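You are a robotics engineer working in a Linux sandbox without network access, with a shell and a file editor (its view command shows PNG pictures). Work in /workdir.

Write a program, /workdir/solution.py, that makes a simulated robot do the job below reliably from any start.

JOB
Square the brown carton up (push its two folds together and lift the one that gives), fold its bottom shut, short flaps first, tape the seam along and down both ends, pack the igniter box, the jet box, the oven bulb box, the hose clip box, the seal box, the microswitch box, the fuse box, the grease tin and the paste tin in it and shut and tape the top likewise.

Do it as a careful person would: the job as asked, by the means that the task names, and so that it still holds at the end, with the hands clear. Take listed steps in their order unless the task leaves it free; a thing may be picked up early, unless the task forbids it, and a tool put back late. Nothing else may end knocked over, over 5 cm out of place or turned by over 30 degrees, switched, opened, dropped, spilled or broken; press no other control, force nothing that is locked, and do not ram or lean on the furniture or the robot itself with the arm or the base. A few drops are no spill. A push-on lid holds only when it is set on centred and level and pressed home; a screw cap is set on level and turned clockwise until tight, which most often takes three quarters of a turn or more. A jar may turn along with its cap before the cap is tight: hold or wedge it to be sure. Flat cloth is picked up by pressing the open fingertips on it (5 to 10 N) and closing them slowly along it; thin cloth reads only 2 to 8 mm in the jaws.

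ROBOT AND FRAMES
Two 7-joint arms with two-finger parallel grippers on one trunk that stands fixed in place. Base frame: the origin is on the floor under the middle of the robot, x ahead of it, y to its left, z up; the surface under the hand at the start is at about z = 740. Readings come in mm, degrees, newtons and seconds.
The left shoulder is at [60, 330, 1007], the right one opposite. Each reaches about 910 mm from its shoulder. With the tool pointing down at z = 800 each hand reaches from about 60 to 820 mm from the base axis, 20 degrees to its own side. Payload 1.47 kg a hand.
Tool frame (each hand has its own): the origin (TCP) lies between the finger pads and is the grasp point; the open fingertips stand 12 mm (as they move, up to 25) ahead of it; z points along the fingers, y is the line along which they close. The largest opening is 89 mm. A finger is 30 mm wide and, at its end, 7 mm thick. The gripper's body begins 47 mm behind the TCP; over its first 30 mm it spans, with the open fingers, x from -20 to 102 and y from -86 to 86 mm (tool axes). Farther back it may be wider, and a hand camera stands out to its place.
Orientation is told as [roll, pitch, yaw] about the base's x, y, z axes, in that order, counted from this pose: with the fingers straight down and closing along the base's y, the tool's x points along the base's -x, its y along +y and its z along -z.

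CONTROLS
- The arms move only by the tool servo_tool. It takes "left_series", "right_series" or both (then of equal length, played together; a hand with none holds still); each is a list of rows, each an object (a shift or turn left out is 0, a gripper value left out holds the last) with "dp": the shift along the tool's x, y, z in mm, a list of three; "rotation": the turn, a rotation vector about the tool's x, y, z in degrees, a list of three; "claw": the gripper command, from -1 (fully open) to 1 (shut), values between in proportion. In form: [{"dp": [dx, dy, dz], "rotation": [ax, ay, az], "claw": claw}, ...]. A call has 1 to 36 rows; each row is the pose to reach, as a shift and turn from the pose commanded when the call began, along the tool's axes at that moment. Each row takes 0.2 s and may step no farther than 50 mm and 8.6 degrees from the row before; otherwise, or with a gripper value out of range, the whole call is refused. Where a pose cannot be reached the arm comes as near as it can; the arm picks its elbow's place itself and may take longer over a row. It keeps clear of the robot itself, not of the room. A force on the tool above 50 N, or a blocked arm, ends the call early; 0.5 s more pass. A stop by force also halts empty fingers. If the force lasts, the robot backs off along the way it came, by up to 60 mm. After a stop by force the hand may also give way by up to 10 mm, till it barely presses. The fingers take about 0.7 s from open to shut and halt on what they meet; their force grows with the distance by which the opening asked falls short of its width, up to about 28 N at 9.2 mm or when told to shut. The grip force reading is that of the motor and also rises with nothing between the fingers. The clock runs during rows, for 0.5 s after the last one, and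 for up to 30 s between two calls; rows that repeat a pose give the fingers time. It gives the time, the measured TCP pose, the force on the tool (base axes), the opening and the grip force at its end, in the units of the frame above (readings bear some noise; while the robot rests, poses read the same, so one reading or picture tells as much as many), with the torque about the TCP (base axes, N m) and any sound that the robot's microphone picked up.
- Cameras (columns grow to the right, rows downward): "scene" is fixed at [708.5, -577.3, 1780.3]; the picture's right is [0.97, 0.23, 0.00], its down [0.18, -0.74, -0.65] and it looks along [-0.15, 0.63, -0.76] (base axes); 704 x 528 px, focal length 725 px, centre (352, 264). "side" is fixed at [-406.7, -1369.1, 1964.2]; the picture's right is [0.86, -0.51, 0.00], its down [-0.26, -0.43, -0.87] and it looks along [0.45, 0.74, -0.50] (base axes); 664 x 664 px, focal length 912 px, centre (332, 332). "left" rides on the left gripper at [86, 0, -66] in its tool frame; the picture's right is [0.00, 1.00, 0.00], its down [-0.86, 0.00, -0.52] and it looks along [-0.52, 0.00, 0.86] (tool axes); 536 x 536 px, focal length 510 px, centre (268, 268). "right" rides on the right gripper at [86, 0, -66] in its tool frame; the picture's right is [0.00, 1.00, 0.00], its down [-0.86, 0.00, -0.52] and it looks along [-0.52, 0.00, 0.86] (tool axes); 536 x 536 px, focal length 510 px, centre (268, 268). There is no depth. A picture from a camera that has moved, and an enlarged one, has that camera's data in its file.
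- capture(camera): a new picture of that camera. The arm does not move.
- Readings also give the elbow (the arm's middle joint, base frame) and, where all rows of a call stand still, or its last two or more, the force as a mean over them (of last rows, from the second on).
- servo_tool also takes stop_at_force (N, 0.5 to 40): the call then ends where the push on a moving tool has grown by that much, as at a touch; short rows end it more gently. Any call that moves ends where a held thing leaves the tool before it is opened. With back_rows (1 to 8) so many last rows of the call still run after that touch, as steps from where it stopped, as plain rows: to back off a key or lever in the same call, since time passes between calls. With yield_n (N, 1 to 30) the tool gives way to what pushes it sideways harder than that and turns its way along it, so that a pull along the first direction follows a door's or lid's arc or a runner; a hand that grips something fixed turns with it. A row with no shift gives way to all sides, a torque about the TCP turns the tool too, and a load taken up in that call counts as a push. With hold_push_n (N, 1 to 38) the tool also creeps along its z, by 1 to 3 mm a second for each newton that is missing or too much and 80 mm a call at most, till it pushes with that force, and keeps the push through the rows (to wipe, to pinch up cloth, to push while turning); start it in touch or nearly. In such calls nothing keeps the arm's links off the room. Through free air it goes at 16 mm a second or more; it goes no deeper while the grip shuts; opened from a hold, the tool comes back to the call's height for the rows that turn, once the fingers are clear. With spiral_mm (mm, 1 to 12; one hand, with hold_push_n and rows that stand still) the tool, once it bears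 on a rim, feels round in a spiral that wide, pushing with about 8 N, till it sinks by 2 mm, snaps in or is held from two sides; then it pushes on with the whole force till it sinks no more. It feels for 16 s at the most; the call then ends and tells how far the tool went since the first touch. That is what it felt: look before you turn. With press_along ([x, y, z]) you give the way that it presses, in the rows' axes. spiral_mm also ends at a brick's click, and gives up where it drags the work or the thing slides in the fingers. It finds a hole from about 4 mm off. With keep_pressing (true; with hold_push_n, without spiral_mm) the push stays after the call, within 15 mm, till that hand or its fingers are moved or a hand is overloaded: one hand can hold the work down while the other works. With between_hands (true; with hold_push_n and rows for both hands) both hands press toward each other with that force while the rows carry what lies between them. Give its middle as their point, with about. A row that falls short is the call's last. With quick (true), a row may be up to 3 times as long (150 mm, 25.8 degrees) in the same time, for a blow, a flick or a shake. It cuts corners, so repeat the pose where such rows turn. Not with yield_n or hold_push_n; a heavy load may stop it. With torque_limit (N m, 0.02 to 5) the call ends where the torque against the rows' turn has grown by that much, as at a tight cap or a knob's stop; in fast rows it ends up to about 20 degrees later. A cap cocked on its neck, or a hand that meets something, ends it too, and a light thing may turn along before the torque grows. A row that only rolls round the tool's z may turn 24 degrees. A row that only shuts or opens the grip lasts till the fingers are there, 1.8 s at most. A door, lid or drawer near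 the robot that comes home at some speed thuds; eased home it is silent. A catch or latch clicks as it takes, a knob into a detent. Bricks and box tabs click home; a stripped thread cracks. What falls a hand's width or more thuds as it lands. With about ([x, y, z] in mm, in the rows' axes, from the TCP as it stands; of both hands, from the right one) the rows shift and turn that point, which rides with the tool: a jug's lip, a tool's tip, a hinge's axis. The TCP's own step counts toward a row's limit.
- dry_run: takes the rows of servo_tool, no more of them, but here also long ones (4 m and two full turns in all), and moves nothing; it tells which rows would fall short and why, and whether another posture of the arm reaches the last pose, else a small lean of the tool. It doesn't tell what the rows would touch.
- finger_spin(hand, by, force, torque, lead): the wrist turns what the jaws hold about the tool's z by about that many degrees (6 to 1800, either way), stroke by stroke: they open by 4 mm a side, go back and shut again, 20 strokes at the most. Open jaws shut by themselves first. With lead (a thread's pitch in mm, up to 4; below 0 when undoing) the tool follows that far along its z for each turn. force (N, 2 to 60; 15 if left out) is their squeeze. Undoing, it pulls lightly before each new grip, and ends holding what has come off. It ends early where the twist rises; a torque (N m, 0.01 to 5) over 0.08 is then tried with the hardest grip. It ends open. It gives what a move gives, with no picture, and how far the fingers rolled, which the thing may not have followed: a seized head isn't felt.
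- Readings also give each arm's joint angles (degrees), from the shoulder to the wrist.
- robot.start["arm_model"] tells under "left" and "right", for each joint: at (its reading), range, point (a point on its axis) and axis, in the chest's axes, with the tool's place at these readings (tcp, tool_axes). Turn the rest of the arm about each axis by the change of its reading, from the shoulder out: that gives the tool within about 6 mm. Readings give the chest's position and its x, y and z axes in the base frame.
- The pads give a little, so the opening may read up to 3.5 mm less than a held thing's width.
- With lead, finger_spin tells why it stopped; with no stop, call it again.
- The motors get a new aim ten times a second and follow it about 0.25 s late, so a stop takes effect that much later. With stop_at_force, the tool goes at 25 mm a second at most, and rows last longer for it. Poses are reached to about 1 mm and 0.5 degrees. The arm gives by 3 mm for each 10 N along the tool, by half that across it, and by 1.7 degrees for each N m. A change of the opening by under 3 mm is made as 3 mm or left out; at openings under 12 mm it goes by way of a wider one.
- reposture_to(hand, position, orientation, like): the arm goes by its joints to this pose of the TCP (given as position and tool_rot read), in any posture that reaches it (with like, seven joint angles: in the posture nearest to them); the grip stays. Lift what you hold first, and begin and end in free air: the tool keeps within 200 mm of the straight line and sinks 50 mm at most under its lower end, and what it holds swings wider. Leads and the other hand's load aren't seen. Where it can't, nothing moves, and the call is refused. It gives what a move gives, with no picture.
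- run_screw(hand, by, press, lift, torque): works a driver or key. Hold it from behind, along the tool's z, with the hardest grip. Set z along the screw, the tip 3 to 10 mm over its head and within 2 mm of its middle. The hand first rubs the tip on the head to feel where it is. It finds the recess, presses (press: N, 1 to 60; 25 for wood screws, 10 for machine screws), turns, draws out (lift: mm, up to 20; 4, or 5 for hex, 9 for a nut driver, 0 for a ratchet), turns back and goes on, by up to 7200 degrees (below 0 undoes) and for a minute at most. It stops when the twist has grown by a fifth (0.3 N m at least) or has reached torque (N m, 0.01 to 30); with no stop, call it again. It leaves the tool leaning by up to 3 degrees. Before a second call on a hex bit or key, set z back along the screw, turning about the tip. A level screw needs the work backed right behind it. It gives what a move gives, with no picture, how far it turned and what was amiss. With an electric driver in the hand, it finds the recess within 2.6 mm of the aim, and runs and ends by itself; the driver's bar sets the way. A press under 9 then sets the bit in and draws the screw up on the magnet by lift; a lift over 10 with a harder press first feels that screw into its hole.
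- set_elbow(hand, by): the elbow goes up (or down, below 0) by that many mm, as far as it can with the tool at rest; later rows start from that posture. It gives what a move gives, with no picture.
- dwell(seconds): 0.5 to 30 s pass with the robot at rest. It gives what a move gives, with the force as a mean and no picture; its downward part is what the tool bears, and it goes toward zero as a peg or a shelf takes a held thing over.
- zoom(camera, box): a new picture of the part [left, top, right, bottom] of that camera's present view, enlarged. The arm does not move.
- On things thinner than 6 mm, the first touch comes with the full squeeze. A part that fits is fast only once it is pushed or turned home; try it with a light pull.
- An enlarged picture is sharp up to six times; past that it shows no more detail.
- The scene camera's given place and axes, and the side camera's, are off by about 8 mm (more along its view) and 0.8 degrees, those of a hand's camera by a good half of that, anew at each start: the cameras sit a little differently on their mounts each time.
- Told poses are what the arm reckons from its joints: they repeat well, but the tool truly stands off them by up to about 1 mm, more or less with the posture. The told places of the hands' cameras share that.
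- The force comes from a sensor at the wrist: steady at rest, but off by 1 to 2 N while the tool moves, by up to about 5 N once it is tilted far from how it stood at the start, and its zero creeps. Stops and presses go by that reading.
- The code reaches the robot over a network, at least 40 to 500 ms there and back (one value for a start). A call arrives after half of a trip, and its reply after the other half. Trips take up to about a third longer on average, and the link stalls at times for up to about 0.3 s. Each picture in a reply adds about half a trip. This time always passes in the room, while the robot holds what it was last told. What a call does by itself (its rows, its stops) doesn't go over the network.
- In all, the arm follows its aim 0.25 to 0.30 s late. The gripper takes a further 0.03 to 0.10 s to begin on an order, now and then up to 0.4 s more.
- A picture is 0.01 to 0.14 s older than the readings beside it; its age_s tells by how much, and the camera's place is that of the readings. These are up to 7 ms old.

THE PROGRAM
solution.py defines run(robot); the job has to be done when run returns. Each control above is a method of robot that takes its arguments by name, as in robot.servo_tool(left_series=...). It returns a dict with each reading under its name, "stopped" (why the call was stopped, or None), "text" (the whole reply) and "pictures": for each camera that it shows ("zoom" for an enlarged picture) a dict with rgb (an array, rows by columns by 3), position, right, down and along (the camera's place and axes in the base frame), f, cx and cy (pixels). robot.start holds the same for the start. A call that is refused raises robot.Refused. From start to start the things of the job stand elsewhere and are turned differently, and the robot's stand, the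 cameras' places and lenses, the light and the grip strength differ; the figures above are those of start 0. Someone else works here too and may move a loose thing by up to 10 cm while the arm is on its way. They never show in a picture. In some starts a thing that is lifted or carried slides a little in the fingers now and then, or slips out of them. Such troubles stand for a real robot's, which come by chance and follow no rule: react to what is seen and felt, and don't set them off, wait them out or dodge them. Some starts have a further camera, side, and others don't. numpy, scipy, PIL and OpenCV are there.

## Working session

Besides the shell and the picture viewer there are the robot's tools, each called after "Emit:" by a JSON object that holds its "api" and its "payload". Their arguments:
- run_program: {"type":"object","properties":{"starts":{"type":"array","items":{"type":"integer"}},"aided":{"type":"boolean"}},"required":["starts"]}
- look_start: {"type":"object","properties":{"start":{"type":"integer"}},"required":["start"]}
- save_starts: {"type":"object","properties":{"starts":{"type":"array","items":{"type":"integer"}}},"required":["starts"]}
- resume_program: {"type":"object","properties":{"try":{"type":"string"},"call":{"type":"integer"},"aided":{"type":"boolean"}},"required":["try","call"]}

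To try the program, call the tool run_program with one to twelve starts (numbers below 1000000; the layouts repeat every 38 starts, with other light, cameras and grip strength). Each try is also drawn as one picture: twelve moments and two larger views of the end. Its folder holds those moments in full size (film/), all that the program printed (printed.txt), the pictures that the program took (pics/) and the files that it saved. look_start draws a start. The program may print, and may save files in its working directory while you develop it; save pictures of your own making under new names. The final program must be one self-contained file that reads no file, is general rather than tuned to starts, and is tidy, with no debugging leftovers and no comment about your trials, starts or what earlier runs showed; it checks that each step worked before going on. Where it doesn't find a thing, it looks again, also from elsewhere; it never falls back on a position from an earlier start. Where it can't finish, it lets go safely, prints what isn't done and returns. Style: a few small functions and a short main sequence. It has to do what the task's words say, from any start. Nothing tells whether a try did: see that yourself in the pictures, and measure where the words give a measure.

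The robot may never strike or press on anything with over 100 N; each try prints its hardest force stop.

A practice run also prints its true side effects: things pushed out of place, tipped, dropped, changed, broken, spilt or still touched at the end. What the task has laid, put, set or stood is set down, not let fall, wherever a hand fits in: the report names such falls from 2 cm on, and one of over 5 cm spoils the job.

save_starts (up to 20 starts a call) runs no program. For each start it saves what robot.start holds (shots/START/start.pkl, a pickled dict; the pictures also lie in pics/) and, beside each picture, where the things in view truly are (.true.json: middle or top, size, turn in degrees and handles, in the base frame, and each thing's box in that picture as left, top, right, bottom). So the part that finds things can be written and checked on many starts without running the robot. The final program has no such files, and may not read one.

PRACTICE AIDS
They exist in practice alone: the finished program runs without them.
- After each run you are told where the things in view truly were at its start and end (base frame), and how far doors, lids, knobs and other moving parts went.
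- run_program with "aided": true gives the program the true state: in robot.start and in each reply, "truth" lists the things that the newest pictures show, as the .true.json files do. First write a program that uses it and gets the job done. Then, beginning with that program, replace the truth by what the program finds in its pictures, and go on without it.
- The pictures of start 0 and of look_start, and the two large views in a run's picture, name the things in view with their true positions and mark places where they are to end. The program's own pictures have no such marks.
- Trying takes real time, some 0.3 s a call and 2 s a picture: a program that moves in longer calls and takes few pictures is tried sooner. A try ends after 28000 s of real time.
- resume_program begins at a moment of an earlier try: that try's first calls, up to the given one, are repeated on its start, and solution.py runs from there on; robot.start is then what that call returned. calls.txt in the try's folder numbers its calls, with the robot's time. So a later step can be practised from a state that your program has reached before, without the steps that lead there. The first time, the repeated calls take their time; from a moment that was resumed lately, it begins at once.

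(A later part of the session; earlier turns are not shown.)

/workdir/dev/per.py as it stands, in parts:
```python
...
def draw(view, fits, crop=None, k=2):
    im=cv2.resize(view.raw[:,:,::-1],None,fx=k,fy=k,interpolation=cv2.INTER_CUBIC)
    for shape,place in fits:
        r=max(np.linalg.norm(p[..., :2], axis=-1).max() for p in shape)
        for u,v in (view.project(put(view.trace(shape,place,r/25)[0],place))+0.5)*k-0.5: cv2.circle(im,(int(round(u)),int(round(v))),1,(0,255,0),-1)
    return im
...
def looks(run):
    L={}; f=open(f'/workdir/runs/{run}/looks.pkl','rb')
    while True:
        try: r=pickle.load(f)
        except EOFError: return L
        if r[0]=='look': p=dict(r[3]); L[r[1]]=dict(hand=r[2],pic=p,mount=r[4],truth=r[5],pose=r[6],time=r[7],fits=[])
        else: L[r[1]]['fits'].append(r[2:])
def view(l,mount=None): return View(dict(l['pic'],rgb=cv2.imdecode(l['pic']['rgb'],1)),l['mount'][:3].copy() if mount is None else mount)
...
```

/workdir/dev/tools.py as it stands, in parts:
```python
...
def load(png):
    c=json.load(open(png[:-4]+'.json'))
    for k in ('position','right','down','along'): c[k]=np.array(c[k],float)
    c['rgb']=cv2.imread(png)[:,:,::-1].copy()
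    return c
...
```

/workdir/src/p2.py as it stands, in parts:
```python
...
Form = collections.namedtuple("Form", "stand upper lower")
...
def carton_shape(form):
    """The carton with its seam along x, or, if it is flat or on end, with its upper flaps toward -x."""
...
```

```bash
cd /workdir && cat src/p4.py; cat src/dbg.py; cat dev/sum.py
```

```text
# ---------------------------------------------------------------- taping

GUN_GRIP = axes(X * sin(46) - Z * cos(46), X)   # at this lean the handle rests against the palm and cannot pivot


def find_gun(bot, guess):
    return seek(bot, "right", "tape gun", gun_shape(), RED + ORANGE, guess, 150, 45, 400)


def gun_grip(place):
    return put(HANDLE + GUN_HEIGHT * Z, place), turned(Z, place[2]) @ GUN_GRIP


def take_gun(bot, place):
    """Grips the gun by its handle and lifts it."""
    pose = gun_grip(place)
    bot.fly(above(dict(right=pose), TABLE + 250), dict(right=shifted(pose, 100 * Z)), dict(right=pose), widths=dict(right=46))
    bot.move(dict(right=shifted(pose, 100 * Z)), step=20)
    match = bot.look("right").find(gun_shape(), RED + ORANGE, place, 15, 6)
    judge("tape gun", match)  #D
    if match.score < SURE["tape gun"]:
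        raise Trouble("the tape gun is no longer where it was")
    pose = gun_grip(vec(*match.place[:2], place[2]))
    bot.move(dict(right=shifted(pose, 50 * Z)), step=15)
    bot.approach(dict(right=pose))
    bot.grip("right", 0)
    log(bot, f"gun {bot.opening('right')} {bot.last['right_grasp_force']}")  #D
    if abs(bot.opening("right") - 22) > 3:
        bot.grip("right", 46)
        raise Trouble("the hand did not close on the gun's handle")
    bot.carrying = "right"
    bot.look("right")  #D
    bot.move(dict(right=shifted(pose, 60 * Z)), step=8)
    bot.move(above(dict(right=pose), TABLE + 250), step=20)


def lay_gun(bot, place):
    pose = gun_grip(place)
    bot.fly(above(dict(right=pose), TABLE + 250), dict(right=shifted(pose, 100 * Z)), dict(right=pose))
    bot.move(dict(right=shifted(pose, 100 * Z)), dict(right=shifted(pose, 30 * Z)), step=20)
    bot.move(dict(right=shifted(pose, -1 * Z)), step=4, stop_at_force=6)
    bot.carrying = None
    bot.grip("right", 46)
    bot.move(dict(right=shifted(pose, 100 * Z)), step=15)


def return_gun(bot, home):
    """Lays the gun back, and looks whether it lies there."""
    for _ in range(4):
        try:
            if not bot.carrying:
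                bot.lift("right")
                place = find_gun(bot, home)
                if np.hypot(*(place - home)[:2]) < 25 and abs(place[2] - home[2]) < 15:
                    return
                take_gun(bot, place)
            lay_gun(bot, home)
        except Slipped:
            bot.grip("right", 46)
    raise Trouble("the tape gun could not be laid back")


def holding(box, top, a, height, tilt):
    """The left hand's pose with a finger on each long flap, astride the seam."""
    return dict(left=placed(box.at(a, 0, top + height), leaning(-box.a, tilt) @ turned(Z, 180), vec(0, 0, tip(70))))


def hold_shut(bot, box, top, a, tilt):
    unloaded = bot.force("left")
    bot.move(holding(box, top, a, 0, tilt), step=8)
    bot.press("left", -Z, 18, unloaded, 0.4)
    log(bot, "held")  #D


def let_go_of_flaps(bot, box):
    bot.move(dict(left=shifted(bot.aim["left"], 45 * Z)), step=6, widths=dict(left=76))
    bot.move(dict(left=shifted(bot.aim["left"], 25 * Z - 170 * box.c)))


def tape_seam(bot, box):
    """Rolls tape up the far end, along the seam and down the near end, and cuts it there."""
    def roller(a, height, pitch, c=0):
        forward = -Z * cos(pitch) - box.a * sin(pitch)
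        gun = np.c_[forward, np.cross(box.c, forward), box.c]
        return dict(right=(box.at(a, c, top + height) + gun @ (HANDLE - ROLLER), gun @ GUN_GRIP))

    top, wall = box.top, HALF_LONG + ROLLER_RADIUS
    aside = [dict(left=shifted(holding(box, top, a, 70, tilt)["left"], -170 * box.c)) for a, tilt in ((80, 20), (-40, 0))]
    bot.fly(above(holding(box, top, 80, 75, 20)), holding(box, top, 80, 0, 20), *aside, holding(box, top, -40, 0, 0),
            widths=dict(left=70))
    bot.move(holding(box, top, 80, 75, 20))
    hold_shut(bot, box, top, 80, 20)
    bot.fly(roller(-wall - 15, 40, 0, 150), roller(-wall, -55, 0), roller(-wall, 9, 0), roller(-40, 9, 18),
            roller(95, 5, 50), roller(wall, -59, 52), roller(wall + 40, -60, 34), roller(wall + 40, 40, 34))
    bot.move(roller(-wall - 15, -10, 0), roller(-wall - 15, -55, 0), step=25, turn=5)
    bot.wait(0.5)
    bot.look("right")  #D
    unloaded = bot.force("right")
    log(bot, "free")  #D
    bot.move(roller(-wall + 4, -55, 0), step=4)
    wall -= 4 + bot.press("right", box.a, 5.4, unloaded, 1.5)
    bot.move(roller(-wall, -8, 0), step=5)
    log(bot, "far top")  #D
    bot.move(roller(-wall, 0, 0), roller(-wall + 2, 6, 0), roller(-108, 9, 2), roller(-96, 9, 5), step=3)
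    log(bot, "on top")  #D
    face = 9 - bot.press("right", -Z, 8, unloaded, 0.35)
    bot.move(roller(-72, face, 5), step=6)
    let_go_of_flaps(bot, box)
    log(bot, "left off")  #D
    bot.move(roller(-40, face - 1, 18), roller(30, face - 4, 40), step=6, turn=4)
    log(bot, "middle")  #D
    bot.move(roller(95, face - 6, 50), step=6, turn=4)
    log(bot, "near")  #D
    bot.move({"left": shifted(holding(box, top, -40, 45, 0)["left"], -170 * box.c)}, holding(box, top, -40, 45, 0),
             widths=dict(left=70))
    hold_shut(bot, box, top, -40, 0)
    wall = HALF_LONG + ROLLER_RADIUS
    bot.move(roller(wall + 2, face - 6, 52), step=3)
    log(bot, "over")  #D
    wall -= 8
    bot.move(roller(wall + 8, -7, 52), roller(wall, -9, 52), roller(wall, -12, 52), step=3)
    log(bot, "round")  #D
    wall -= bot.press("right", -box.a, 6.5, unloaded, 1.0)
    def real():  #D
        p, r = bot.pose("right"); g = r @ GUN_GRIP.T; q = p + g @ (ROLLER - HANDLE) - box.at(0, 0, top)  #D
        return f"real {q @ box.a:.1f} {q[2]:.1f} {np.degrees(np.arctan2(-g[:, 0] @ box.a, -g[2, 0])):.1f}"  #D
    bot.move(roller(wall, -59, 52), step=5)
    log(bot, "deep " + real())  #D
    for depth in (-59, -50):
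        bot.heard = ""
        for pitch in (46, 42, 38, 34):
            blade = (BLADE - ROLLER) @ vec(sin(pitch), cos(pitch), 0) - ROLLER_RADIUS
            bot.move(roller(wall + max(0, blade), depth, pitch), turn=2)
            log(bot, f"cut {pitch} " + real())  #D
            if "snap" in bot.heard:
                break
        bot.move(roller(HALF_LONG + 25, depth, pitch), step=6)
        if "snap" in bot.heard:
            break
        bot.move(roller(HALF_LONG + 25, -50, 42), step=6)
    bot.move(roller(HALF_LONG + 55, -60, 34), step=6)
    log(bot, "off")  #D
    bot.look("right")  #D
    snap(bot, box.at(125, 0, top - 20), 110)  #D
    let_go_of_flaps(bot, box)
    bot.park("left")
    bot.move(roller(HALF_LONG + 55, 60, 34), roller(60, 60, 15, 170), step=25, turn=5)


def tape_length(bot, box, end):
    """How far the tape reaches down the near wall (end 1) or the far wall (end -1)."""
    focus = LENS + 260 * SIGHT
    pose = placed(box.at(end * HALF_LONG, 0, box.top - 30), axes(-Z, end * box.a), focus)
    hand = "right" if end > 0 else min(HANDS, key=lambda hand: stretch(hand, pose))
    bot.fly(above({hand: pose}), {hand: eased(hand, pose, focus)}, widths={hand: 89})
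    bot.move({hand: eased(hand, pose, focus)})
    view, depths = bot.look(hand), np.arange(10, 90)
    bot.park(hand)
    on, off = (np.median([view.sample(view.hsv.transpose(2, 0, 1), 1, view.project(box.at(end * HALF_LONG, c, box.top) - depths[:, None] * Z), 0)
                          for c in spots], 0) for spots in ((-12, -6, 0, 6, 12), (-50, -40, 40, 50)))
    say("sat", end, (on[::6] * 100).astype(int), (off[::16] * 100).astype(int))  #D
    return depths[np.argmin(np.r_[on - off > 0.08, False][1:])]


def tape(bot, box, _, gun):
    """Fetches the gun, tapes the seam and lays the gun back. gun is its place, which is kept up to date."""
    gun[:] = find_gun(bot, gun)
    try:
        take_gun(bot, gun)
        tape_seam(bot, box)
    except Trouble as trouble:
        log(bot, f"TROUBLE {trouble}")  #D
        bot.back_off()
        bot.park("left")
        if bot.carrying or isinstance(trouble, Slipped):
            return_gun(bot, gun)
        raise
    return_gun(bot, gun)
    bot.park("right")
    lengths = [tape_length(bot, box, end) for end in (1, -1)]
    say("LENGTHS", lengths)  #D

def say(*a):
    with open('log.txt', 'a') as f: print(*a, file=f)

def T(r): return {t['name'].replace('brown carton ', ''): t for t in r['truth']}
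def log(b, tag=''):
    r = b.last; t = T(r) if 'truth' in r else {}; c = t.get('brown carton')
    s = ' '.join(f"{k.replace('bottom','b').replace('top','t').replace(' flap','').replace(' ','_')}={v['now']:.0f}" for k, v in t.items() if 'now' in v and (abs(v['now'] - 90) > 2.5 if 'wall' in k else abs(v['now']) > 2 and abs(v['now'] - 90.3) > 1.5))
    for h in HANDS:
        e = b.pose(h)[0] - b.aim[h][0]; a = np.degrees(Rot.from_matrix(b.pose(h)[1] @ b.aim[h][1].T).magnitude())
        if np.linalg.norm(e) > 6 or a > 3: s += f' ERR-{h[0]}{np.round(e).astype(int).tolist()}/{a:.0f}'
    if r['left_elbow'][1] > 400 or r['right_elbow'][1] < -480: s += f" ELB{r['left_elbow']}{r['right_elbow']}"
    extra = [l[:330] for l in r['text'].split('\n') if not l.startswith(('time_s', 'left_', 'right_', 'chest', 'left joints', 'right joints'))]
    if JOINTS: s += ' J' + str([round(x) for x in r[JOINTS + '_joint angles']])
    f = lambda h: ','.join(f'{x:.0f}' for x in b.force(h))
    say(f"#{COUNT(b)} {tag} F {f('left')} | {f('right')} {s}", (*[round(x) for x in c['centre']], round(c['yaw']), round(c['tilt'])) if c else '', *extra)
def COUNT(b): return round(b.last['time_s'])
JOINTS = None
def snap(b, point, r, cams=('side',)):
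    for cam in cams:
        try: p = b.robot.capture(camera=cam)['pictures'][cam]
        except b.robot.Refused: continue
        d = point - p['position']; z = d @ p['along']; u, v, k = p['cx'] + p['f'] * (d @ p['right']) / z, p['cy'] + p['f'] * (d @ p['down']) / z, p['f'] * r / z
        b.robot.zoom(camera=cam, box=[int(max(0, u - k)), int(max(0, v - k)), int(u + k), int(v + k)])
def record(b, before, part):
    import pickle
    with open('rec.pkl', 'ab') as f:
        for h in part: pickle.dump((h, before[0][h + '_joint angles'], before[1][h], part[h], b.last[h + '_joint angles'], b.last[h + '_elbow'], b.last['stopped'], b.last['time_s']), f)

SEEN = {}
def keep(b, hand, reply):
    import pickle
    SEEN.clear(); SEEN.update(T(reply) if 'truth' in reply else {}); SEEN['n'] = keep.n = getattr(keep, 'n', 0) + 1
    p = dict(reply['pictures'][hand]); p['rgb'] = cv2.imencode('.png', p['rgb'])[1]
    with open('looks.pkl', 'ab') as f: pickle.dump(('look', keep.n, hand, p, b.mounts[hand].copy(), dict(SEEN), b.pose(hand), b.last['time_s']), f)
def true_place(name, like, form=None):
    if name == 'tape gun': name = 'red tape gun'
    if name != 'carton':
        t = SEEN.get(name); return t and vec(*t['centre'][:2], like[2] if 'tin' in name else like[2] + wrap(t['yaw'] - like[2], 180))
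    c, k = SEEN.get('brown carton'), SEEN.get('back wall')
    if not c: return None
    p = vec(*c['centre'])
    if p[2] < 750: return vec(*(p + 75 * heading(c['yaw']))[:2], like[2] + wrap(c['yaw'] - 90 - like[2], 180))
    if k: q = vec(*k['centre']); return vec(*((p + q) / 2)[:2], like[2] + wrap(bearing(q - p) - 90 - like[2], 180))
    yaw = like[2] + wrap(c['yaw'] - like[2], 90)
    return vec(*(p + 76.8 * heading(yaw + 90) * np.sign((vec(*like[:2], 0) - p) @ heading(yaw + 90)))[:2], yaw)
def judge(name, match, form=None):
    import pickle
    t = true_place(name, match.place, form); e = None if t is None else match.place - t
    with open('looks.pkl', 'ab') as f: pickle.dump(('fit', SEEN['n'], name, form and tuple(form), match.score, match.place, t), f)
    if name in ITEMS and not form and (match.score < 0.8 and (e is None or abs(e).max() > 20) or match.score > 0.95 and e is not None and abs(e).max() < 2.5): return
    say(f"   see {SEEN['n']} {name} {form[1:] if form else ''} {match.score:.2f}", match.place.round() if e is None else 'err %.1f %.1f %.1f' % tuple(e))
def cheat(b, guess, match):
    t = true_place('carton', guess.place)
    return Carton(match.place if t is None or abs(match.place - t).max() < 6 else t, guess.form)
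def inside(box):
    for k, t in SEEN.items():
        if k in ITEMS: d = vec(*t['centre']) - box.at(0, 0, 0); say('  in', k, np.round([d @ box.a, d @ box.c, d[2] - ITEMS[k].size[2] / 2]), ITEMS[k].slot, t.get('tilt'))
import sys,re,glob
for d in sorted(glob.glob(f'/workdir/runs/{sys.argv[1]}*')):
    if len(sys.argv)>2 and d.split('start')[1] not in sys.argv[2:]: continue
    print('=====',d[14:]); st=0; out=[]; last=None
    for l in open(d+'/log.txt'):
        l=l.rstrip(); m=None
        if l.startswith('== stage'): st=int(l.split()[2]); continue
        short=re.sub(r'ERR-\S+ |F \S+ \| \S+ ','',l)
        if re.search('TROUBLE|STOP|SLIPPED|poor|other slot|room -|thud|ELB',l) and 'SOUND' not in l: m=short[:230]
        elif l.startswith('refused'): m='refused '+l.split()[1]
        elif l.startswith('strain') and int(l.split()[2])>45: m=l[:18]
        elif l.startswith('LENGTHS'): m=' '.join(re.findall(r'\d+(?=\))',l)) or l; m='LEN '+m
        elif 'short rest' in l and re.search(r'(left|right)_[tb]=',l): m='rest '+' '.join(re.findall(r'(?:left|right)_[tb]=\S+',l))
        elif ' picked ' in l and float(l.split()[3])<5: m='missed'
        elif '  down ' in l and not -5<=float(l.split()[2])<=3: m=short[:40]
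        elif ' gun ' in l and l[0]=='#' and st==5: m='grip '+l.split()[3]
        elif ' cut ' in l and 'snap' in l and 'cut 42' not in l: m=short[:34]
        elif l.startswith('  in '):
            v=[float(x) for x in re.findall(r'-?\d+\.?\d*',l.split('[',1)[1])]
            if max(abs(v[0]-v[3]),abs(v[1]-v[4]))>7 or len(v)>5 and v[5]>12: m=l[2:]
        elif 'see' in l and ('carton' in l or 'gun' in l):
            k=l.split()[1]; sc=re.search(r' (-?\d\.\d\d) ',l); e=re.search(r'err (\S+) (\S+) (\S+)',l)
            if k!=last:
                first=float(sc[1])
                if e and (max(abs(float(e[1])),abs(float(e[2])))>5.5 or abs(float(e[3]))>2) or first<(0.62 if 'carton' in l else 0.85): m=l.strip()
            elif float(sc[1])>first-0.04: m=f'see {k} close {first} vs {sc[1]}'
            last=k
        elif 'see' in l and 'err' in l:
            sc=float(re.search(r' (-?\d\.\d\d) ',l)[1]); e=[abs(float(x)) for x in l.split()[-3:]]
            if sc>0.9 and max(e)>5: m=l.strip()
        if m: out.append(f'{st}:{m}')
    print(' | '.join(out)); print('last stage',st, open(d+'/printed.txt').read()[-300:].strip())
```

```bash
cd /workdir && cat src/p5.py
```

```text
# ---------------------------------------------------------------- packing

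TRANSIT = TABLE + 250

# An obstacle that stands on the table. It is rounded by radius, and leans away from the robot by slant mm a mm.
Solid = collections.namedtuple("Solid", "x y yaw half_x half_y height radius slant", defaults=(0, 0))


class Piece:
    """An item as it lies: its width, length and height, its place, and the height on which it stands."""

    def __init__(self, name, size, place, floor=0):
        self.name, self.size, self.place, self.floor = name, size, vec(*place), floor
        self.round = "tin" in name and size == ITEMS[name].size
        self.rolling = "tin" in name and not self.round
        self.grip_height = size[2] - (26 if self.rolling else 14)

    def moved(self, place, floor=0):
        return Piece(self.name, self.size, place, floor)

    def lies(self):
        """The item standing, on its side and on its end."""
        width, length, height = ITEMS[self.name].size
        sizes = [(width, length, height), (height, length, width), (height, width, length)]
        return [Piece(self.name, size, self.place, self.floor) for size in dict.fromkeys(sizes)]

    def shape(self):
        width, length, height = self.size
        if self.round:
            prisms = [drum(0, width / 2, 21), drum(23 * Z, width / 2, height - 23)]
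        elif self.rolling:
            prisms = [drum(-width / 2 * Z, length / 2, width)[..., ::-1] + height / 2 * Z]
        else:
            prisms = [slab(vec(-width / 2, -length / 2, 0), width * X, length * Y, height * Z)]
        return [prism + self.floor * Z for prism in prisms]

    def solid(self):
        width, length, height = self.size
        radius = width / 2 * self.round
        return Solid(*self.place, width / 2 - radius, length / 2 - radius, self.floor + height, radius)


def block(xs, ys, zs, spacing):
    spans = [np.linspace(*span, int(np.ptp(span) / spacing) + 2) for span in (xs, ys, zs)]
    return np.stack(np.meshgrid(*spans), -1).reshape(-1, 3)


@functools.lru_cache
def hand_points(width):
    """Points all through a hand that is opened to width, in its tool frame."""
    half, end, knuckle = width / 2, tip(width), np.interp(width, [0, 44, 58, 89], [51, 71, 76, 86])
    finger = np.r_[block((-15, 15), (half, half + 7), (end - 9, end), 8),
                   block((-15, 15), (half, half + 13), (end - 40, end - 9), 8),
                   block((-15, 15), (half, knuckle), (-75, -45), 40)]
    return np.r_[finger, finger * (1, -1, 1), block((-38, 38), (-51, 51), (-330, -85), 40),
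                 block((-58, 0), (-25, 25), (-125, -85), 60), block((0, 110), (-20, 20), (-103, -68), 40)]


def gaps(points, obstacles):
    """How far each point stays from the nearest obstacle."""
    x, y, yaw, half_x, half_y, height, radius, slant = np.array(obstacles).T[..., None]
    dx, dy, dz = points[:, 0] - x - slant * (points[:, 2] - TABLE), points[:, 1] - y, points[:, 2] - TABLE
    u, v = abs(dx * cos(yaw) + dy * sin(yaw)) - half_x, abs(dy * cos(yaw) - dx * sin(yaw)) - half_y
    aside = np.hypot(u.clip(0), v.clip(0)) + np.maximum(u, v).clip(None, 0) - radius
    return np.maximum(aside, dz - height).min(0)


class Grasp:
    """The left hand round an item, with its camera turned by side from the item's width, and leaning toward it."""

    def __init__(self, piece, side, lean=0, play=13):
        self.side, self.lean, self.play = side, lean, play
        self.size = piece.size[side % 180 == 0]
        self.direct = lean == 0 and self.size == piece.size[1]
        camera = heading(piece.place[2] + side)
        self.pose = placed(put((piece.grip_height + abs(lean) / 8) * Z, piece.place),
                           axes(camera * sin(lean) - Z * cos(lean), camera), tip(self.size) * Z)

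    def on(self, piece):
        return Grasp(piece, self.side, self.lean, self.play)

    def room(self, obstacles):
        """How far the hand stays from all obstacles, up to 10 mm; far below 0 where the arm cannot take the pose."""
        twisted, outward = swing_twist("left", self.pose)
        distance = np.linalg.norm((self.pose[0] - SHOULDER["left"])[:2])
        straight_wrist = self.pose[1][:, 2] @ heading(outward) > sin(distance / 9 - 35)
        if stretch("left", shifted(self.pose, 40 * Z)) > REACH or abs(twisted[6] - outward) > 140 or straight_wrist:
            return -1000
        return min(10, gaps(self.pose[0] + hand_points(self.size + self.play) @ self.pose[1].T, obstacles).min())


def best_grasp(piece, obstacles):
    """The roomiest grasp, by preference one that is upright and on the item's length, as the carton needs it."""
    grasps = [Grasp(piece, side, lean, play) for side in range(0, 360, 30 if piece.round else 90)
              for lean in range(-24, 45, 4) for play in (13, 8)]
    return max(grasps, key=lambda g: min(g.room(obstacles), 6) + 3 * g.direct + g.play / 2.5 - abs(g.lean) / 20)


def free_place(piece, grasp, obstacles, ground):
    """Where an item held in an awkward grasp can be set down and taken anew; ground outlines safe table."""
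    spots = block((300, 800), (-100, 600), (TABLE, TABLE), 20)[::2]
    spots = spots[[cv2.pointPolygonTest(ground, spot[:2], True) > 12 for spot in spots]]
    best = -np.inf, piece
    appeal = gaps(spots, obstacles).clip(None, 75) - np.linalg.norm(spots[:, :2] - (580, piece.place[1]), axis=1) / 10
    for spot in spots[np.argsort(-appeal)][:120]:
        for yaw in piece.place[2] + np.array(sorted(range(-180, 180, 30), key=abs)):
            there = piece.moved((*spot[:2], yaw))
            if abs(np.cross(unit(spot - SHOULDER["left"]), grasp.on(there).pose[1][:, 2])[2]) > 0.3:
                continue    # a lean to the side would twist the arm
            room = min(grasp.on(there).room(obstacles), max(Grasp(there, side).room(obstacles) for side in (0, 180)),
                       gaps(spot[None], obstacles)[0] - 36)
            if room >= 10:
                return there
            best = max(best, (room, there), key=lambda pair: pair[0])
    say("poor free place", best[0])  #D
    return best[1]


def slot_pose(box, piece):
    """The left hand's pose that stands an item, placed in the carton's frame, there; tilted to clear the rim."""
    (a, c, _), length = piece.place, piece.size[1]
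    camera, roll, pitch = -box.c if c > 20 else box.c, 0.28 * a, 9 * (abs(c) < 20 and piece.floor < 20)
    rotation = turned(box.c, -roll) @ axes(camera * sin(pitch) - Z * cos(pitch), camera)
    return placed(box.at(a, c, piece.floor + length / 2 * sin(abs(roll)) + pitch / 3), rotation,
                  (tip(length) + piece.grip_height) * Z)


def free_slot(piece, packed):
    """The item in its slot, in the carton's frame. Where something lies in the slot, another is chosen."""
    (width, length, height), own = piece.size, ITEMS[piece.name].slot
    solids = [Solid(0, 0, 0, LONG, WIDE, 2 * CARD)] + [other.solid() for other in packed]
    sole, best = block((-length / 2, length / 2), (-width / 2, width / 2), (TABLE, TABLE), 6), (np.inf,)
    for a, c in [own, *itertools.product(range(-48, 49, 6), (-47, -40, -33, -12, -6, 0, 6, 12, 33, 40, 47))]:
        heights = np.max([solid.height * (gaps(sole + (a, c, 0), [solid]) < 1) for solid in solids], 0)
        there, top = piece.moved((a, c, 90), heights.max()), heights.max() + height
        firm = cv2.pointPolygonTest(cv2.convexHull(np.float32(sole[heights > there.floor - 5, :2])), (0, 0), True)
        under_flap = (FLAP - np.hypot(LONG / 2 - abs(a) - length / 2, max(0, HIGH - top))) * (top > 38)
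        pose = slot_pose(Carton(np.zeros(3), FLAT), there)
        room = gaps(pose[0] + hand_points(length) @ pose[1].T, solids).min()
        cost = (np.hypot(a - own[0], c - own[1]) / 10 + there.floor / 5 + 4 * max(0, 5 - firm) + 4 * max(0, under_flap)
                + 2 * max(0, -room) + 10 * max(0, top - 90))
        if cost < best[0] - 3:
            best = cost, there
            if (a, c) != own: say("  other slot", a, c, round(there.floor), round(cost))  #D
    return best[1]


def carry(bot, grasp, stations, opening):
    """Takes an item, carries it through the stations and sets it down at the last; tells whether it got it."""
    bot.move(dict(left=shifted(grasp.pose, 32 * Z)), step=20, widths=dict(left=grasp.size + grasp.play))
    bot.move(dict(left=grasp.pose), step=5, stop_at_force=6)
    if not bot.last["stopped"]:
        bot.grip("left", grasp.size - 5)
    log(bot, f"picked {bot.opening('left')} {bot.last['left_grasp_force']}")  #D
    if abs(bot.opening("left") - grasp.size) > 2.5:
        bot.grip("left", grasp.size + grasp.play)
        return False
    bot.carrying, goal = "left", stations[-1]["left"]
    bot.move(dict(left=shifted(grasp.pose, 40 * Z)), step=12)
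    bot.move(*stations[:-1], step=22)
    if goal[0][2] < stations[-2]["left"][0][2] - 100: bot.look("left")  #D
    bot.move(dict(left=shifted(goal, 45 * Z)), step=22)
    bot.move(dict(left=shifted(goal, -4 * Z)), step=5, stop_at_force=3)
    log(bot, f"  down {bot.pose('left')[0][2] - goal[0][2]:.0f} {bot.opening('left')}")  #D
    bot.carrying = None
    bot.grip("left", opening)
    bot.move(dict(left=shifted(goal, 45 * Z)), step=20)
    return True


def way_over(start, goal, obstacles):
    """The stations from one pose of the left hand to another: low over the table if nothing is in the way."""
    low = [dict(left=shifted(pose, 55 * Z)) for pose in (start, goal)]
    if all(gaps(p + hand_points(44) @ r.T - 25 * Z, obstacles).min() > 5 for p, r in route(low[0], low[1:], 30, 10)["left"]):
        return [*low, dict(left=goal)]
    return [above(dict(left=start), TRANSIT), above(dict(left=goal), TRANSIT), dict(left=goal)]


def find_item(view, guesses, reach, swing):
    """The best match among guessed pieces, as its score and the piece where it is. The first guess is favoured."""
    found = []
    for guess in guesses:
        match = view.find(guess.shape(), ITEMS[guess.name].colour, guess.place, reach, swing * (not guess.round))
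        found.append((match.score - 0.06 * bool(found), guess.moved(match.place, guess.floor)))
    best = max(found, key=lambda pair: pair[0])
    judge(best[1].name, Match(best[0], best[1].place), None if best[1].size == ITEMS[best[1].name].size else (0, best[1].size))  #D
    return best


def survey(bot, flat, names, pieces):
    """Looks over the table round the carton till each of the named items is among the pieces."""
    for distance, twist, lies, doubt in ((430, -70, 1, 0), (400, -120, 3, 0), (480, -25, 3, 0.07)):
        for forward, leftward in ((-60, 300), (200, 300), (200, 90), (-130, 120), (320, 280)):
            if all(name in pieces for name in names):
                return
            guess = vec(np.clip(flat.place[0] + forward, 430, 800), min(400, flat.place[1] + leftward), 0)
            view = watch(bot, "left", put(15 * Z, guess), distance, twist)
            found = [find_item(view, Piece(name, ITEMS[name].size, guess).lies()[:lies], 170, 90)
                     for name in names if name not in pieces]
            for score, piece in sorted(found, key=lambda pair: -pair[0]):
                in_view = np.linalg.norm(view.project(put(15 * Z, piece.place)) - view.centre) < 225
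                alone = all(np.hypot(*(piece.place - other.place)[:2]) > 30 for other in pieces.values())
                if score > SURE["item"] - doubt and in_view and alone:
                    pieces[piece.name] = piece
    if any(name not in pieces for name in names):
        raise Trouble("not found: " + ", ".join(name for name in names if name not in pieces))


def look_closer(bot, name, pieces):
    """Measures an item and its neighbours from above it; tells whether it lies as was thought."""
    view, before = bot.look("left"), pieces[name]
    for other in list(pieces.values()):
        if other is not before and np.hypot(*(other.place - before.place)[:2]) < 90:
            score, seen = find_item(view, [other], 6, 5)
            pieces[other.name] = seen if score > SURE["item"] else other
    score, seen = find_item(view, [before], 10, 10)
    if score < SURE["item"]:
        score, seen = find_item(view, before.lies(), 90, 90)
    pieces[name], change = seen, seen.place - before.place
    same = seen.size == before.size and np.hypot(*change[:2]) < 12 and abs(wrap(change[2], 180)) < 12
    if score < SURE["item"] - 0.2 * same:
        pieces.clear()
    return same and name in pieces


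def find_inside(bot, box, piece):
    """The item where it has fallen into the carton, in the carton's frame; or None."""
    for twist in (-60, 110):
        rotation = turned(Z, bearing(box.at(0, 0, 0) - SHOULDER["left"]) + twist) @ axes(X * sin(20) - Z * cos(20), X)
        focus = LENS + 360 * SIGHT
        bot.fly(dict(left=eased("left", placed(box.at(0, 0, 30), rotation, focus), focus)), widths=dict(left=89))
        guesses = [lie for floor in (2 * CARD, 38) for lie in piece.moved(box.place, floor).lies()]
        score, seen = find_item(bot.look("left"), guesses, 100, 90)
        a, c, yaw = (seen.place - box.place) @ turned(Z, box.place[2])
        if score > SURE["item"] - 0.15 and abs(a) < LONG / 2 and abs(c) < WIDE / 2:
            return seen.moved((a, c, yaw), seen.floor)


def find_board(picture, flat):
    """The x of the foot of the light board that leans back behind the carton."""
    view = View(picture, np.zeros(3))
    points = block(flat.place[0] + vec(150, 360), flat.place[1] + vec(-120, 140), (TABLE, TABLE), 3)[::2]
    light = view.sample(view.rgb.min(2)[None], 0, view.project(points), 0).reshape(-1, len(np.unique(points[:, 0])))
    light = np.median(light, 0)
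    return points[int(np.argmax(light > (light.min() + light.max()) / 2)), 0]


def surroundings(box, flat, foot, pieces):
    """The outline of table that is known to be safe, and the obstacles other than items."""
    corners = [flat.at(a, c, 0)[:2] for a in (-126, 126) for c in (-185, 0)]
    ground = cv2.convexHull(np.float32(corners + [piece.place[:2] for piece in pieces.values()]))
    carton, flaps = Solid(*box.place, HALF_LONG + 5, HALF_WIDE + 5, 182), Solid(*box.place, HALF_LONG + 5, 150, 150)
    wall = Solid(500, max(465, ground[..., 1].max() + 72) + 500, 0, 900, 500, 900)
    foot = max(foot, *(x + 25 for x, y in ground[:, 0] if y < flat.place[1] + 160))
    board = Solid(foot + 290, flat.place[1] - 200, 0, 300, 405, 280, slant=0.55)
    return ground, [carton, flaps, wall, board]


def pack(bot, box, flat, foot):
    """Packs all items. One that cannot be taken upright by its length is first moved to a free place."""
    pieces, packed = {}, []
    survey(bot, flat, ITEMS, pieces)
    ground, fixed = surroundings(box, flat, foot, pieces)
    for _ in range(5 * len(ITEMS)):
        waiting = list(ITEMS)[len(packed):]
        if not waiting:
            watch(bot, "left", box.at(0, 0, 40), 330, -60); inside(box)  #D
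            return
        survey(bot, flat, waiting, pieces)
        piece = pieces[waiting[0]]
        obstacles = fixed + [other.solid() for other in pieces.values() if other is not piece]
        grasp = best_grasp(piece, obstacles)
        say(piece.name, "side", grasp.side, "lean", grasp.lean, "play", grasp.play, "room %.0f" % grasp.room(obstacles))  #D
        if grasp.direct:
            there = free_slot(piece, packed)
            goal = slot_pose(box, there)
        else:
            there = free_place(piece, grasp, obstacles, ground)
            goal = grasp.on(there).pose
        bot.fly(above(dict(left=grasp.pose), TRANSIT), dict(left=grasp.pose), *way_over(grasp.pose, goal, obstacles),
                widths=dict(left=grasp.size + grasp.play))
        bot.move(above(dict(left=grasp.pose), TABLE + 150))
        try:
            if look_closer(bot, piece.name, pieces):
                grasp = grasp.on(pieces[piece.name])
                if not carry(bot, grasp, way_over(grasp.pose, goal, obstacles), grasp.size + (5 if grasp.direct else grasp.play)):
                    pieces.clear()
                elif grasp.direct:
                    packed.append(there)
                    del pieces[piece.name]
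                else:
                    pieces[piece.name] = there
        except Slipped:
            say("SLIPPED", piece.name, bot.pose("left")[0].round())  #D
            near = gaps(bot.pose("left")[0][None] * (1, 1, 0), fixed[:2])[0] < 30
            bot.lift("left", height=TRANSIT)
            pieces.clear()
            packed += filter(None, [near and find_inside(bot, box, piece)])
        bot.lift("left", height=TRANSIT)
    raise Trouble(f"the {waiting[0]} could not be packed")
```

```bash
cd /workdir && cat dev/ed.py dev/per.py dev/sh.py dev/fake.py; python3 - <<'E'
import sys; sys.path.insert(0,'dev')
import pickle,glob
for d in sorted(glob.glob('runs/04[345]*')):
    try: f=open(d+'/looks.pkl','rb')
    except: continue
    out=[]
    while 1:
        try: r=pickle.load(f)
        except EOFError: break
        if r[0]=='fit' and r[2]=='carton' and r[3] and r[3][0]=='up' and r[3][1] in((90,90),(90,50)): out.append(f"{r[1]}:{r[3][1][1]}={r[4]:.2f}")
    print(d,*out)
E
```

```text
def sub(f, a, b, n=1):
    f='/workdir/src/'+f+'.py'; s=open(f).read(); assert s.count(a)==n, (f, a, s.count(a)); open(f,'w').write(s.replace(a,b))
def cut(f, a, b, new=''):
    f='/workdir/src/'+f+'.py'; s=open(f).read(); i=s.index(a); j=s.index(b,i) if b else len(s); open(f,'w').write(s[:i]+new+s[j:])
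import sys, json, time; sys.path.insert(0,'/workdir/dev')
import tools
exec(open('/workdir/src/p1.py').read()+open('/workdir/src/p2.py').read())
np.set_printoptions(precision=1,suppress=True,linewidth=200)
def draw(view, fits, crop=None, k=2):
    im=cv2.resize(view.raw[:,:,::-1],None,fx=k,fy=k,interpolation=cv2.INTER_CUBIC)
    for shape,place in fits:
        r=max(np.linalg.norm(p[..., :2], axis=-1).max() for p in shape)
        for u,v in (view.project(put(view.trace(shape,place,r/25)[0],place))+0.5)*k-0.5: cv2.circle(im,(int(round(u)),int(round(v))),1,(0,255,0),-1)
    return im
def things(f): return {t['name']:t for t in json.load(open(f[:-4]+'.true.json'))['things']}
import pickle
def looks(run):
    L={}; f=open(f'/workdir/runs/{run}/looks.pkl','rb')
    while True:
        try: r=pickle.load(f)
        except EOFError: return L
        if r[0]=='look': p=dict(r[3]); L[r[1]]=dict(hand=r[2],pic=p,mount=r[4],truth=r[5],pose=r[6],time=r[7],fits=[])
        else: L[r[1]]['fits'].append(r[2:])
def view(l,mount=None): return View(dict(l['pic'],rgb=cv2.imdecode(l['pic']['rgb'],1)),l['mount'][:3].copy() if mount is None else mount)
def true_mount(L,hand='left'):
    """mount from items at their true places"""
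    V=[]
    for l in L.values():
        if l['hand']!=hand: continue
        v=None
        for name,form,score,place,t in l['fits']:
            if 'box' in name and t is not None and score>1.1 and abs(place-t).max()<9:
                v=v or view(l); V.append((v,v.snap(item_shape(name),place,2),t))
    r=least_squares(lambda m:np.concatenate([v.misses(p,t,m) for v,p,t in V]),np.zeros(6),loss='soft_l1',f_scale=.7)
    return r.x,np.abs(r.fun).mean(),len(V)
from per import *
# sh.py run cols size k...
L=looks(sys.argv[1]); n=int(sys.argv[2]); S=int(sys.argv[3]); ims=[]
for k in sys.argv[4:]:
    im=cv2.resize(cv2.imdecode(L[int(k)]['pic']['rgb'],1)[:,:,::-1],(S,S),interpolation=cv2.INTER_AREA); cv2.putText(im,k,(4,16),0,.55,(0,255,255),2); ims.append(im)
ims+=[0*ims[0]]*(-len(ims)%n); cv2.imwrite('/workdir/v/a.png',np.vstack([np.hstack(ims[i:i+n]) for i in range(0,len(ims),n)]))
"""Kinematic dry run of solution.py on all layouts, with the arm's least-norm IK."""
import sys, collections; sys.path.insert(0,'/workdir/dev')
from tools import *
from base import Arm
S={}; exec(open('/workdir/solution.py').read(),S)
SKIP=('play','move','grip','lift','press','<module>','unwind','park','servo_tool','track','reposture_to','fly','reposture','<listcomp>','watch','approach','<lambda>','seek')
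def step(a,q,p,R):
    for it in range(12):
        pp,RR,pts,axs=a.fk(q); e=np.r_[(p-pp)/300,Rot.from_matrix(R@RR.T).as_rotvec()]
        if np.linalg.norm(e)<2e-3: break
        J=np.vstack([np.cross(axs,pp-pts).T/300,axs.T]); w=np.ones(7)
        for _ in range(3):
            Jw=J*w; dq=np.degrees(w*(Jw.T@np.linalg.solve(Jw@Jw.T+3e-4*np.eye(6),e)))
            stuck=((q+dq<a.lim[:,0])|(q+dq>a.lim[:,1]))&(w==1)
            if not stuck.any(): break
            w[stuck]=0
        q=np.clip(q+dq*min(1,15/max(1e-9,np.abs(dq).max())),a.lim[:,0],a.lim[:,1])
    return q,pts,np.linalg.norm(e)*300
class Fake:
    class Refused(Exception): pass
    def __init__(s,i,t):
        s.i=i; s.t=t; s.start=dict(start(i)); s.state=dict(s.start); s.state.pop('pictures'); s.state.update(truth=[],stopped=None,text='heard: snap rip'); s.worst={}
        s.arm={h:Arm(s.start,h) for h in ('left','right')}; s.q={h:np.array(s.start[h+'_joint angles'],float) for h in s.arm}; s.w={h:89 for h in s.arm}
        s.pose={h:(np.array(s.state[h+'_position']),Rot.from_euler('xyz',s.state[h+'_tool_rot'],degrees=True).as_matrix()@S['DOWN']) for h in s.arm}
        s.items=[S['Piece'](n,S['ITEMS'][n].size,(*t[n]['centre'][:2],t[n]['yaw'])).solid() for n in S['ITEMS']]
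        g=t['red tape gun']; G=S['turned']([0,0,1],g['yaw']); P=lambda x,y:(np.array(g['centre'])+G@[x,y,0])[:2]
        s.gun=[(*P(34.5,9.5),0,0,0,56,54.5,0),(*P(-94,-18.5),g['yaw'],60,11,45,0,0),(*P(115,-35),g['yaw'],40,28,58,0,0)]
        s.wall=max(465,max(x[1] for x in s.items)+72); s.count=collections.Counter(); s.prev=None
    def dwell(s,**k): return dict(s.state)
    def set_elbow(s,hand,by):
        a=s.arm[hand]; q=s.q[hand]
        for _ in range(60):
            pp,RR,pts,axs=a.fk(q); n=np.linalg.svd(np.vstack([np.cross(axs,pp-pts).T/300,axs.T]))[2][-1]
            z=[a.fk(q+k*3*n)[2][3][2] for k in (-1,1)]; q2=q+3*n*(1 if z[1]>z[0] else -1)
            if max(z)<pts[3][2]+0.15 or (q2<a.lim[:,0]).any() or (q2>a.lim[:,1]).any(): break
            q=step(a,q2,*s.pose[hand])[0]
        s.q[hand]=q; s.report(hand); return dict(s.state)
    def reposture_to(s,hand,position,orientation,like):
        p,R=np.array(position),Rot.from_euler('xyz',orientation,degrees=True).as_matrix()@S['DOWN']
        x=s.worst.setdefault((s.who()[0]+'/fly',hand),collections.defaultdict(lambda:-1e9))
        for q in np.linspace(s.q[hand],like,6):
            pp,_,pts,_=s.arm[hand].fk(q)
            m=dict(wall=max(pts[3][1]+110,pp[1]+60)-s.wall if hand=='left' else -540-min(pts[3][1],pp[1]),low=1060-pp[2]-15)
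            for a,v in m.items(): x[a]=max(x[a],v)
        s.q[hand]=np.array(like); s.pose[hand]=p,R; s.report(hand)
        if hand[0] in TRACE: SAID.append(f'J FLY {hand[0]} {np.round(like).astype(int).tolist()} e{np.round(pts[3]).astype(int).tolist()} p{np.round(p).astype(int).tolist()}')
        return dict(s.state)
    def who(s):
        f=sys._getframe(1); fr=[]
        while f: fr.append((f.f_code.co_name,f.f_lineno)); f=f.f_back
        names=[n for n,l in fr]; w=[n for n in names if n not in SKIP][0]
        return w+(str(STAGE[0]) if w in ('tumble','find_carton','work') else ''),names
    def report(s,h):
        p,R=s.pose[h]; s.state[h+'_position']=p; s.state[h+'_tool_rot']=Rot.from_matrix(R@S['DOWN']).as_euler('xyz',degrees=True)
        s.state[h+'_joint angles']=list(s.q[h]); s.state[h+'_elbow']=list(s.arm[h].fk(s.q[h])[2][3]); s.state[h+'_grip_width']=s.w[h]+4 if h=='left' else 22
    def servo_tool(s,**k):
        who,names=s.who()
        busy=any(n in names for n in ('pack','take_gun','lay_gun','tape_seam','square_up'))
        for h in ('left','right'):
            rows=k.get(h+'_series')
            if not rows: continue
            p0,R0=pp,pR=s.pose[h]; x=s.worst.setdefault((who,h),collections.defaultdict(lambda:-1e9))
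            for r in rows:
                p,R=p0+R0@r['dp'],R0@Rot.from_rotvec(r['rotation'],degrees=True).as_matrix()
                assert np.linalg.norm(p-pp)<=50 and np.degrees(Rot.from_matrix(R@pR.T).magnitude())<=8.6,(who,s.i)
                if 'claw' in r: s.w[h]=round((1-r['claw'])*44.5)
                pp,pR=p,R; q0=s.q[h]; q,pts,err=step(s.arm[h],q0,p,R); s.q[h]=q
                m=dict(err=err,jump=np.abs(q-q0).max(),lim=-np.minimum(q-s.arm[h].lim[:,0],s.arm[h].lim[:,1]-q).min(),
                       wall=max(pts[3][1]+110,pts[5][1]+70,pts[6][1]+60)-s.wall if h=='left' else -540-pts[3:,1].min(),low=1100-pts[3][2])
                if not busy and p[2]<900: m['hit']=-S['gaps'](p+S['hand_points'](s.w[h])@R.T,s.items*(STAGE[0]<9)+s.gun).min()
                if TRACE and m.get('hit',-9)>0: H=S['hand_points'](s.w[h]); k=S['gaps'](p+H@R.T,s.items+s.gun).argmin(); SAID.append(f'HIT {who} {m["hit"]:.0f} {H[k].round()} {(p+R@H[k]).round()} {p.round()} {R[:,2].round(2)} gun {np.round(s.gun[0][:2])}')
                for a,v in m.items(): x[a]=max(x[a],v)
            s.pose[h]=p,R; s.report(h)
            if TRACE and (who,h)!=s.prev and h[0] in TRACE: SAID.append(f'J {who} {h[0]} {np.round(q).astype(int).tolist()} e{np.round(pts[3]).astype(int).tolist()} p{np.round(p).astype(int).tolist()} err {x["err"]:.0f}')
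        return dict(s.state)
    def capture(s,**k): return dict(pictures=s.start['pictures'],truth=[dict(v,name=n) for n,v in s.t.items() if n in S['ITEMS'] or 'gun' in n])
TRACE=''.join(a for a in sys.argv[1:] if a in ('l','r'))
for a in sys.argv[1:]:
    if '=' in a: exec(a,S)
SAID=[]
STAGE=[0]; NOW={}
def say(*a):
    if a[0]=='== stage': STAGE[0]=a[1]
    elif a[0]!='mount': SAID.append(f'{STAGE[0]} '+' '.join(map(str,a)))
S['log']=S['record']=S['snap']=S['judge']=S['inside']=lambda *a:None; S['say']=say; S['Bot'].press=lambda *a:0.0; S['CHEAT']=False
S['open']=lambda *a:open('/dev/null','wb'); S['print']=say
class FV:
    def __init__(s,bot,hand): s.pose=bot.pose(hand)
    def find(s,shape,colour,guess,reach,swing): return S['Match'](1.2,NOW['gun'] if len(shape)==4 else NOW['flat'] if STAGE[0]==0 else guess)
    centre=0
    def project(s,P):
        d=(P-s.pose[0])@s.pose[1]-S['LENS']; return 510*np.array([d[1],d@[-.857,0,-.516]])/(d@S['SIGHT'])
def find_item(view,guesses,reach,swing):
    g=guesses[0]
    if reach<100: return 1.2,g
    t=NOW['t'][g.name]; p=np.r_[t['centre'][:2],t['yaw']]
    return 1.2*(abs(p-g.place)[:2].max()<reach),g.moved(p)
_fb=S['find_board']
def fb(*a): x=_fb(*a); SAID.append(f'board {x:.0f}'); return x
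S['find_board']=fb
def tl(bot,box,end,_t=S['tape_length']):
    try: _t(bot,box,end)
    except AttributeError: pass
    return 50
S['tape_length']=tl
_w=S['work']
def wk(bot,box,goal,step,*d):
    if goal.form.stand!='flat' and step.__name__ in ('tumble',):
        P=np.concatenate([S['put'](S['block']((0,1),(0,1),(0,0),.1)@np.array([p[0,1]-p[0,0],p[0,3]-p[0,0],p[1,0]-p[0,0]])+p[0,0],goal.place) for p in S['carton_shape'](goal.form)])
        g=S['gaps'](P,bot.robot.items+bot.robot.gun).min()
        if g<10: SAID.append(f'{STAGE[0]} CARTON gap {g:.0f}')
    return _w(bot,box,goal,step,*d)
S['work']=wk
S['calibrate']=lambda *a:np.zeros(3)
S['Bot'].look=lambda bot,hand:FV(bot,hand); S['find_item']=find_item
def layout(i):
    t={}
    for j in (i,i+38,i+76): t={**truth(j),**t}
    return t
def one(i):
    t=layout(i); c=t.get('brown carton'); SAID.clear()
    if not c or any(n not in t for n in S['ITEMS']): return i,None,[]
    e=S['heading'](c['yaw']); m=np.array(c['centre'])+75*e
    g=t.setdefault('red tape gun',dict(centre=m+[10,-270,0],yaw=5))
    NOW.update(flat=np.r_[m[:2],c['yaw']+270],gun=np.r_[g['centre'][:2],g['yaw']],t=t)
    f=Fake(i,t)
    try: S['run'](f)
    except S['Trouble'] as e: SAID.append('TROUBLE '+str(e))
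    return i,{k:dict(v) for k,v in f.worst.items()},list(SAID)
if __name__=='__main__':
    W=collections.defaultdict(list); out=open('/workdir/v/fake.txt','w')
    for i,w,said in multiprocessing.Pool(2).imap(one,[int(a) for a in sys.argv[1:] if a.isdigit()] or range(38)):
        if w is None: print('skip',i,end=' '); continue
        for l in said: print(i,l,file=out)
        for k,x in w.items(): W[k].append((i,x))
    print(); LIM=dict(err=3,jump=25,lim=-4,wall=0,hit=-8,low=100)
    for k,l in W.items():
        s=''
        for a,lim in LIM.items():
            bad=sorted([(x[a],i) for i,x in l if x.get(a,-1e9)>lim],reverse=True)
            if bad: s+=f' {a}[{len(bad)}] '+','.join(f'{v:.0f}@{i}' for v,i in bad[:3])
        if s: print(k[0],k[1][0],s)
runs/043_start11 7:50=0.95 14:90=0.87 14:50=0.83 15:90=0.73 72:50=0.76 78:90=0.89 78:50=0.81
runs/043_start20 7:50=0.89 14:90=0.79 14:50=0.74 15:90=0.69 40:50=0.83 47:90=0.85 47:50=0.77
runs/044_start20 9:90=0.90 9:50=0.82
runs/045_start10
runs/045_start12 7:50=0.99 16:90=0.83 16:50=0.78 17:90=0.72 46:50=0.90 55:90=0.77 55:50=0.71
runs/045_start19 7:50=0.97 16:90=0.81 16:50=0.78 17:90=0.72 49:50=0.92 50:50=0.85 50:50=0.88 59:90=0.79 59:50=0.75
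runs/045_start27
```

```bash
cd /workdir/dev && cat > t7.py <<'E'
from per import *
ims=[]
for run,k in (('045_start19',16),('045_start19',59),('045_start12',55)):
    L=looks(run); l=L[k]; v=view(l)
    f=[f for f in l['fits'] if f[0]=='carton'][0]
    im=draw(v,[(carton_shape(Form(*f[1])),f[3])],k=1); ims.append(im)
cv2.imwrite('/workdir/v/a.png',np.hstack(ims))
E
python3 t7.py
```

```text
(no output)
```

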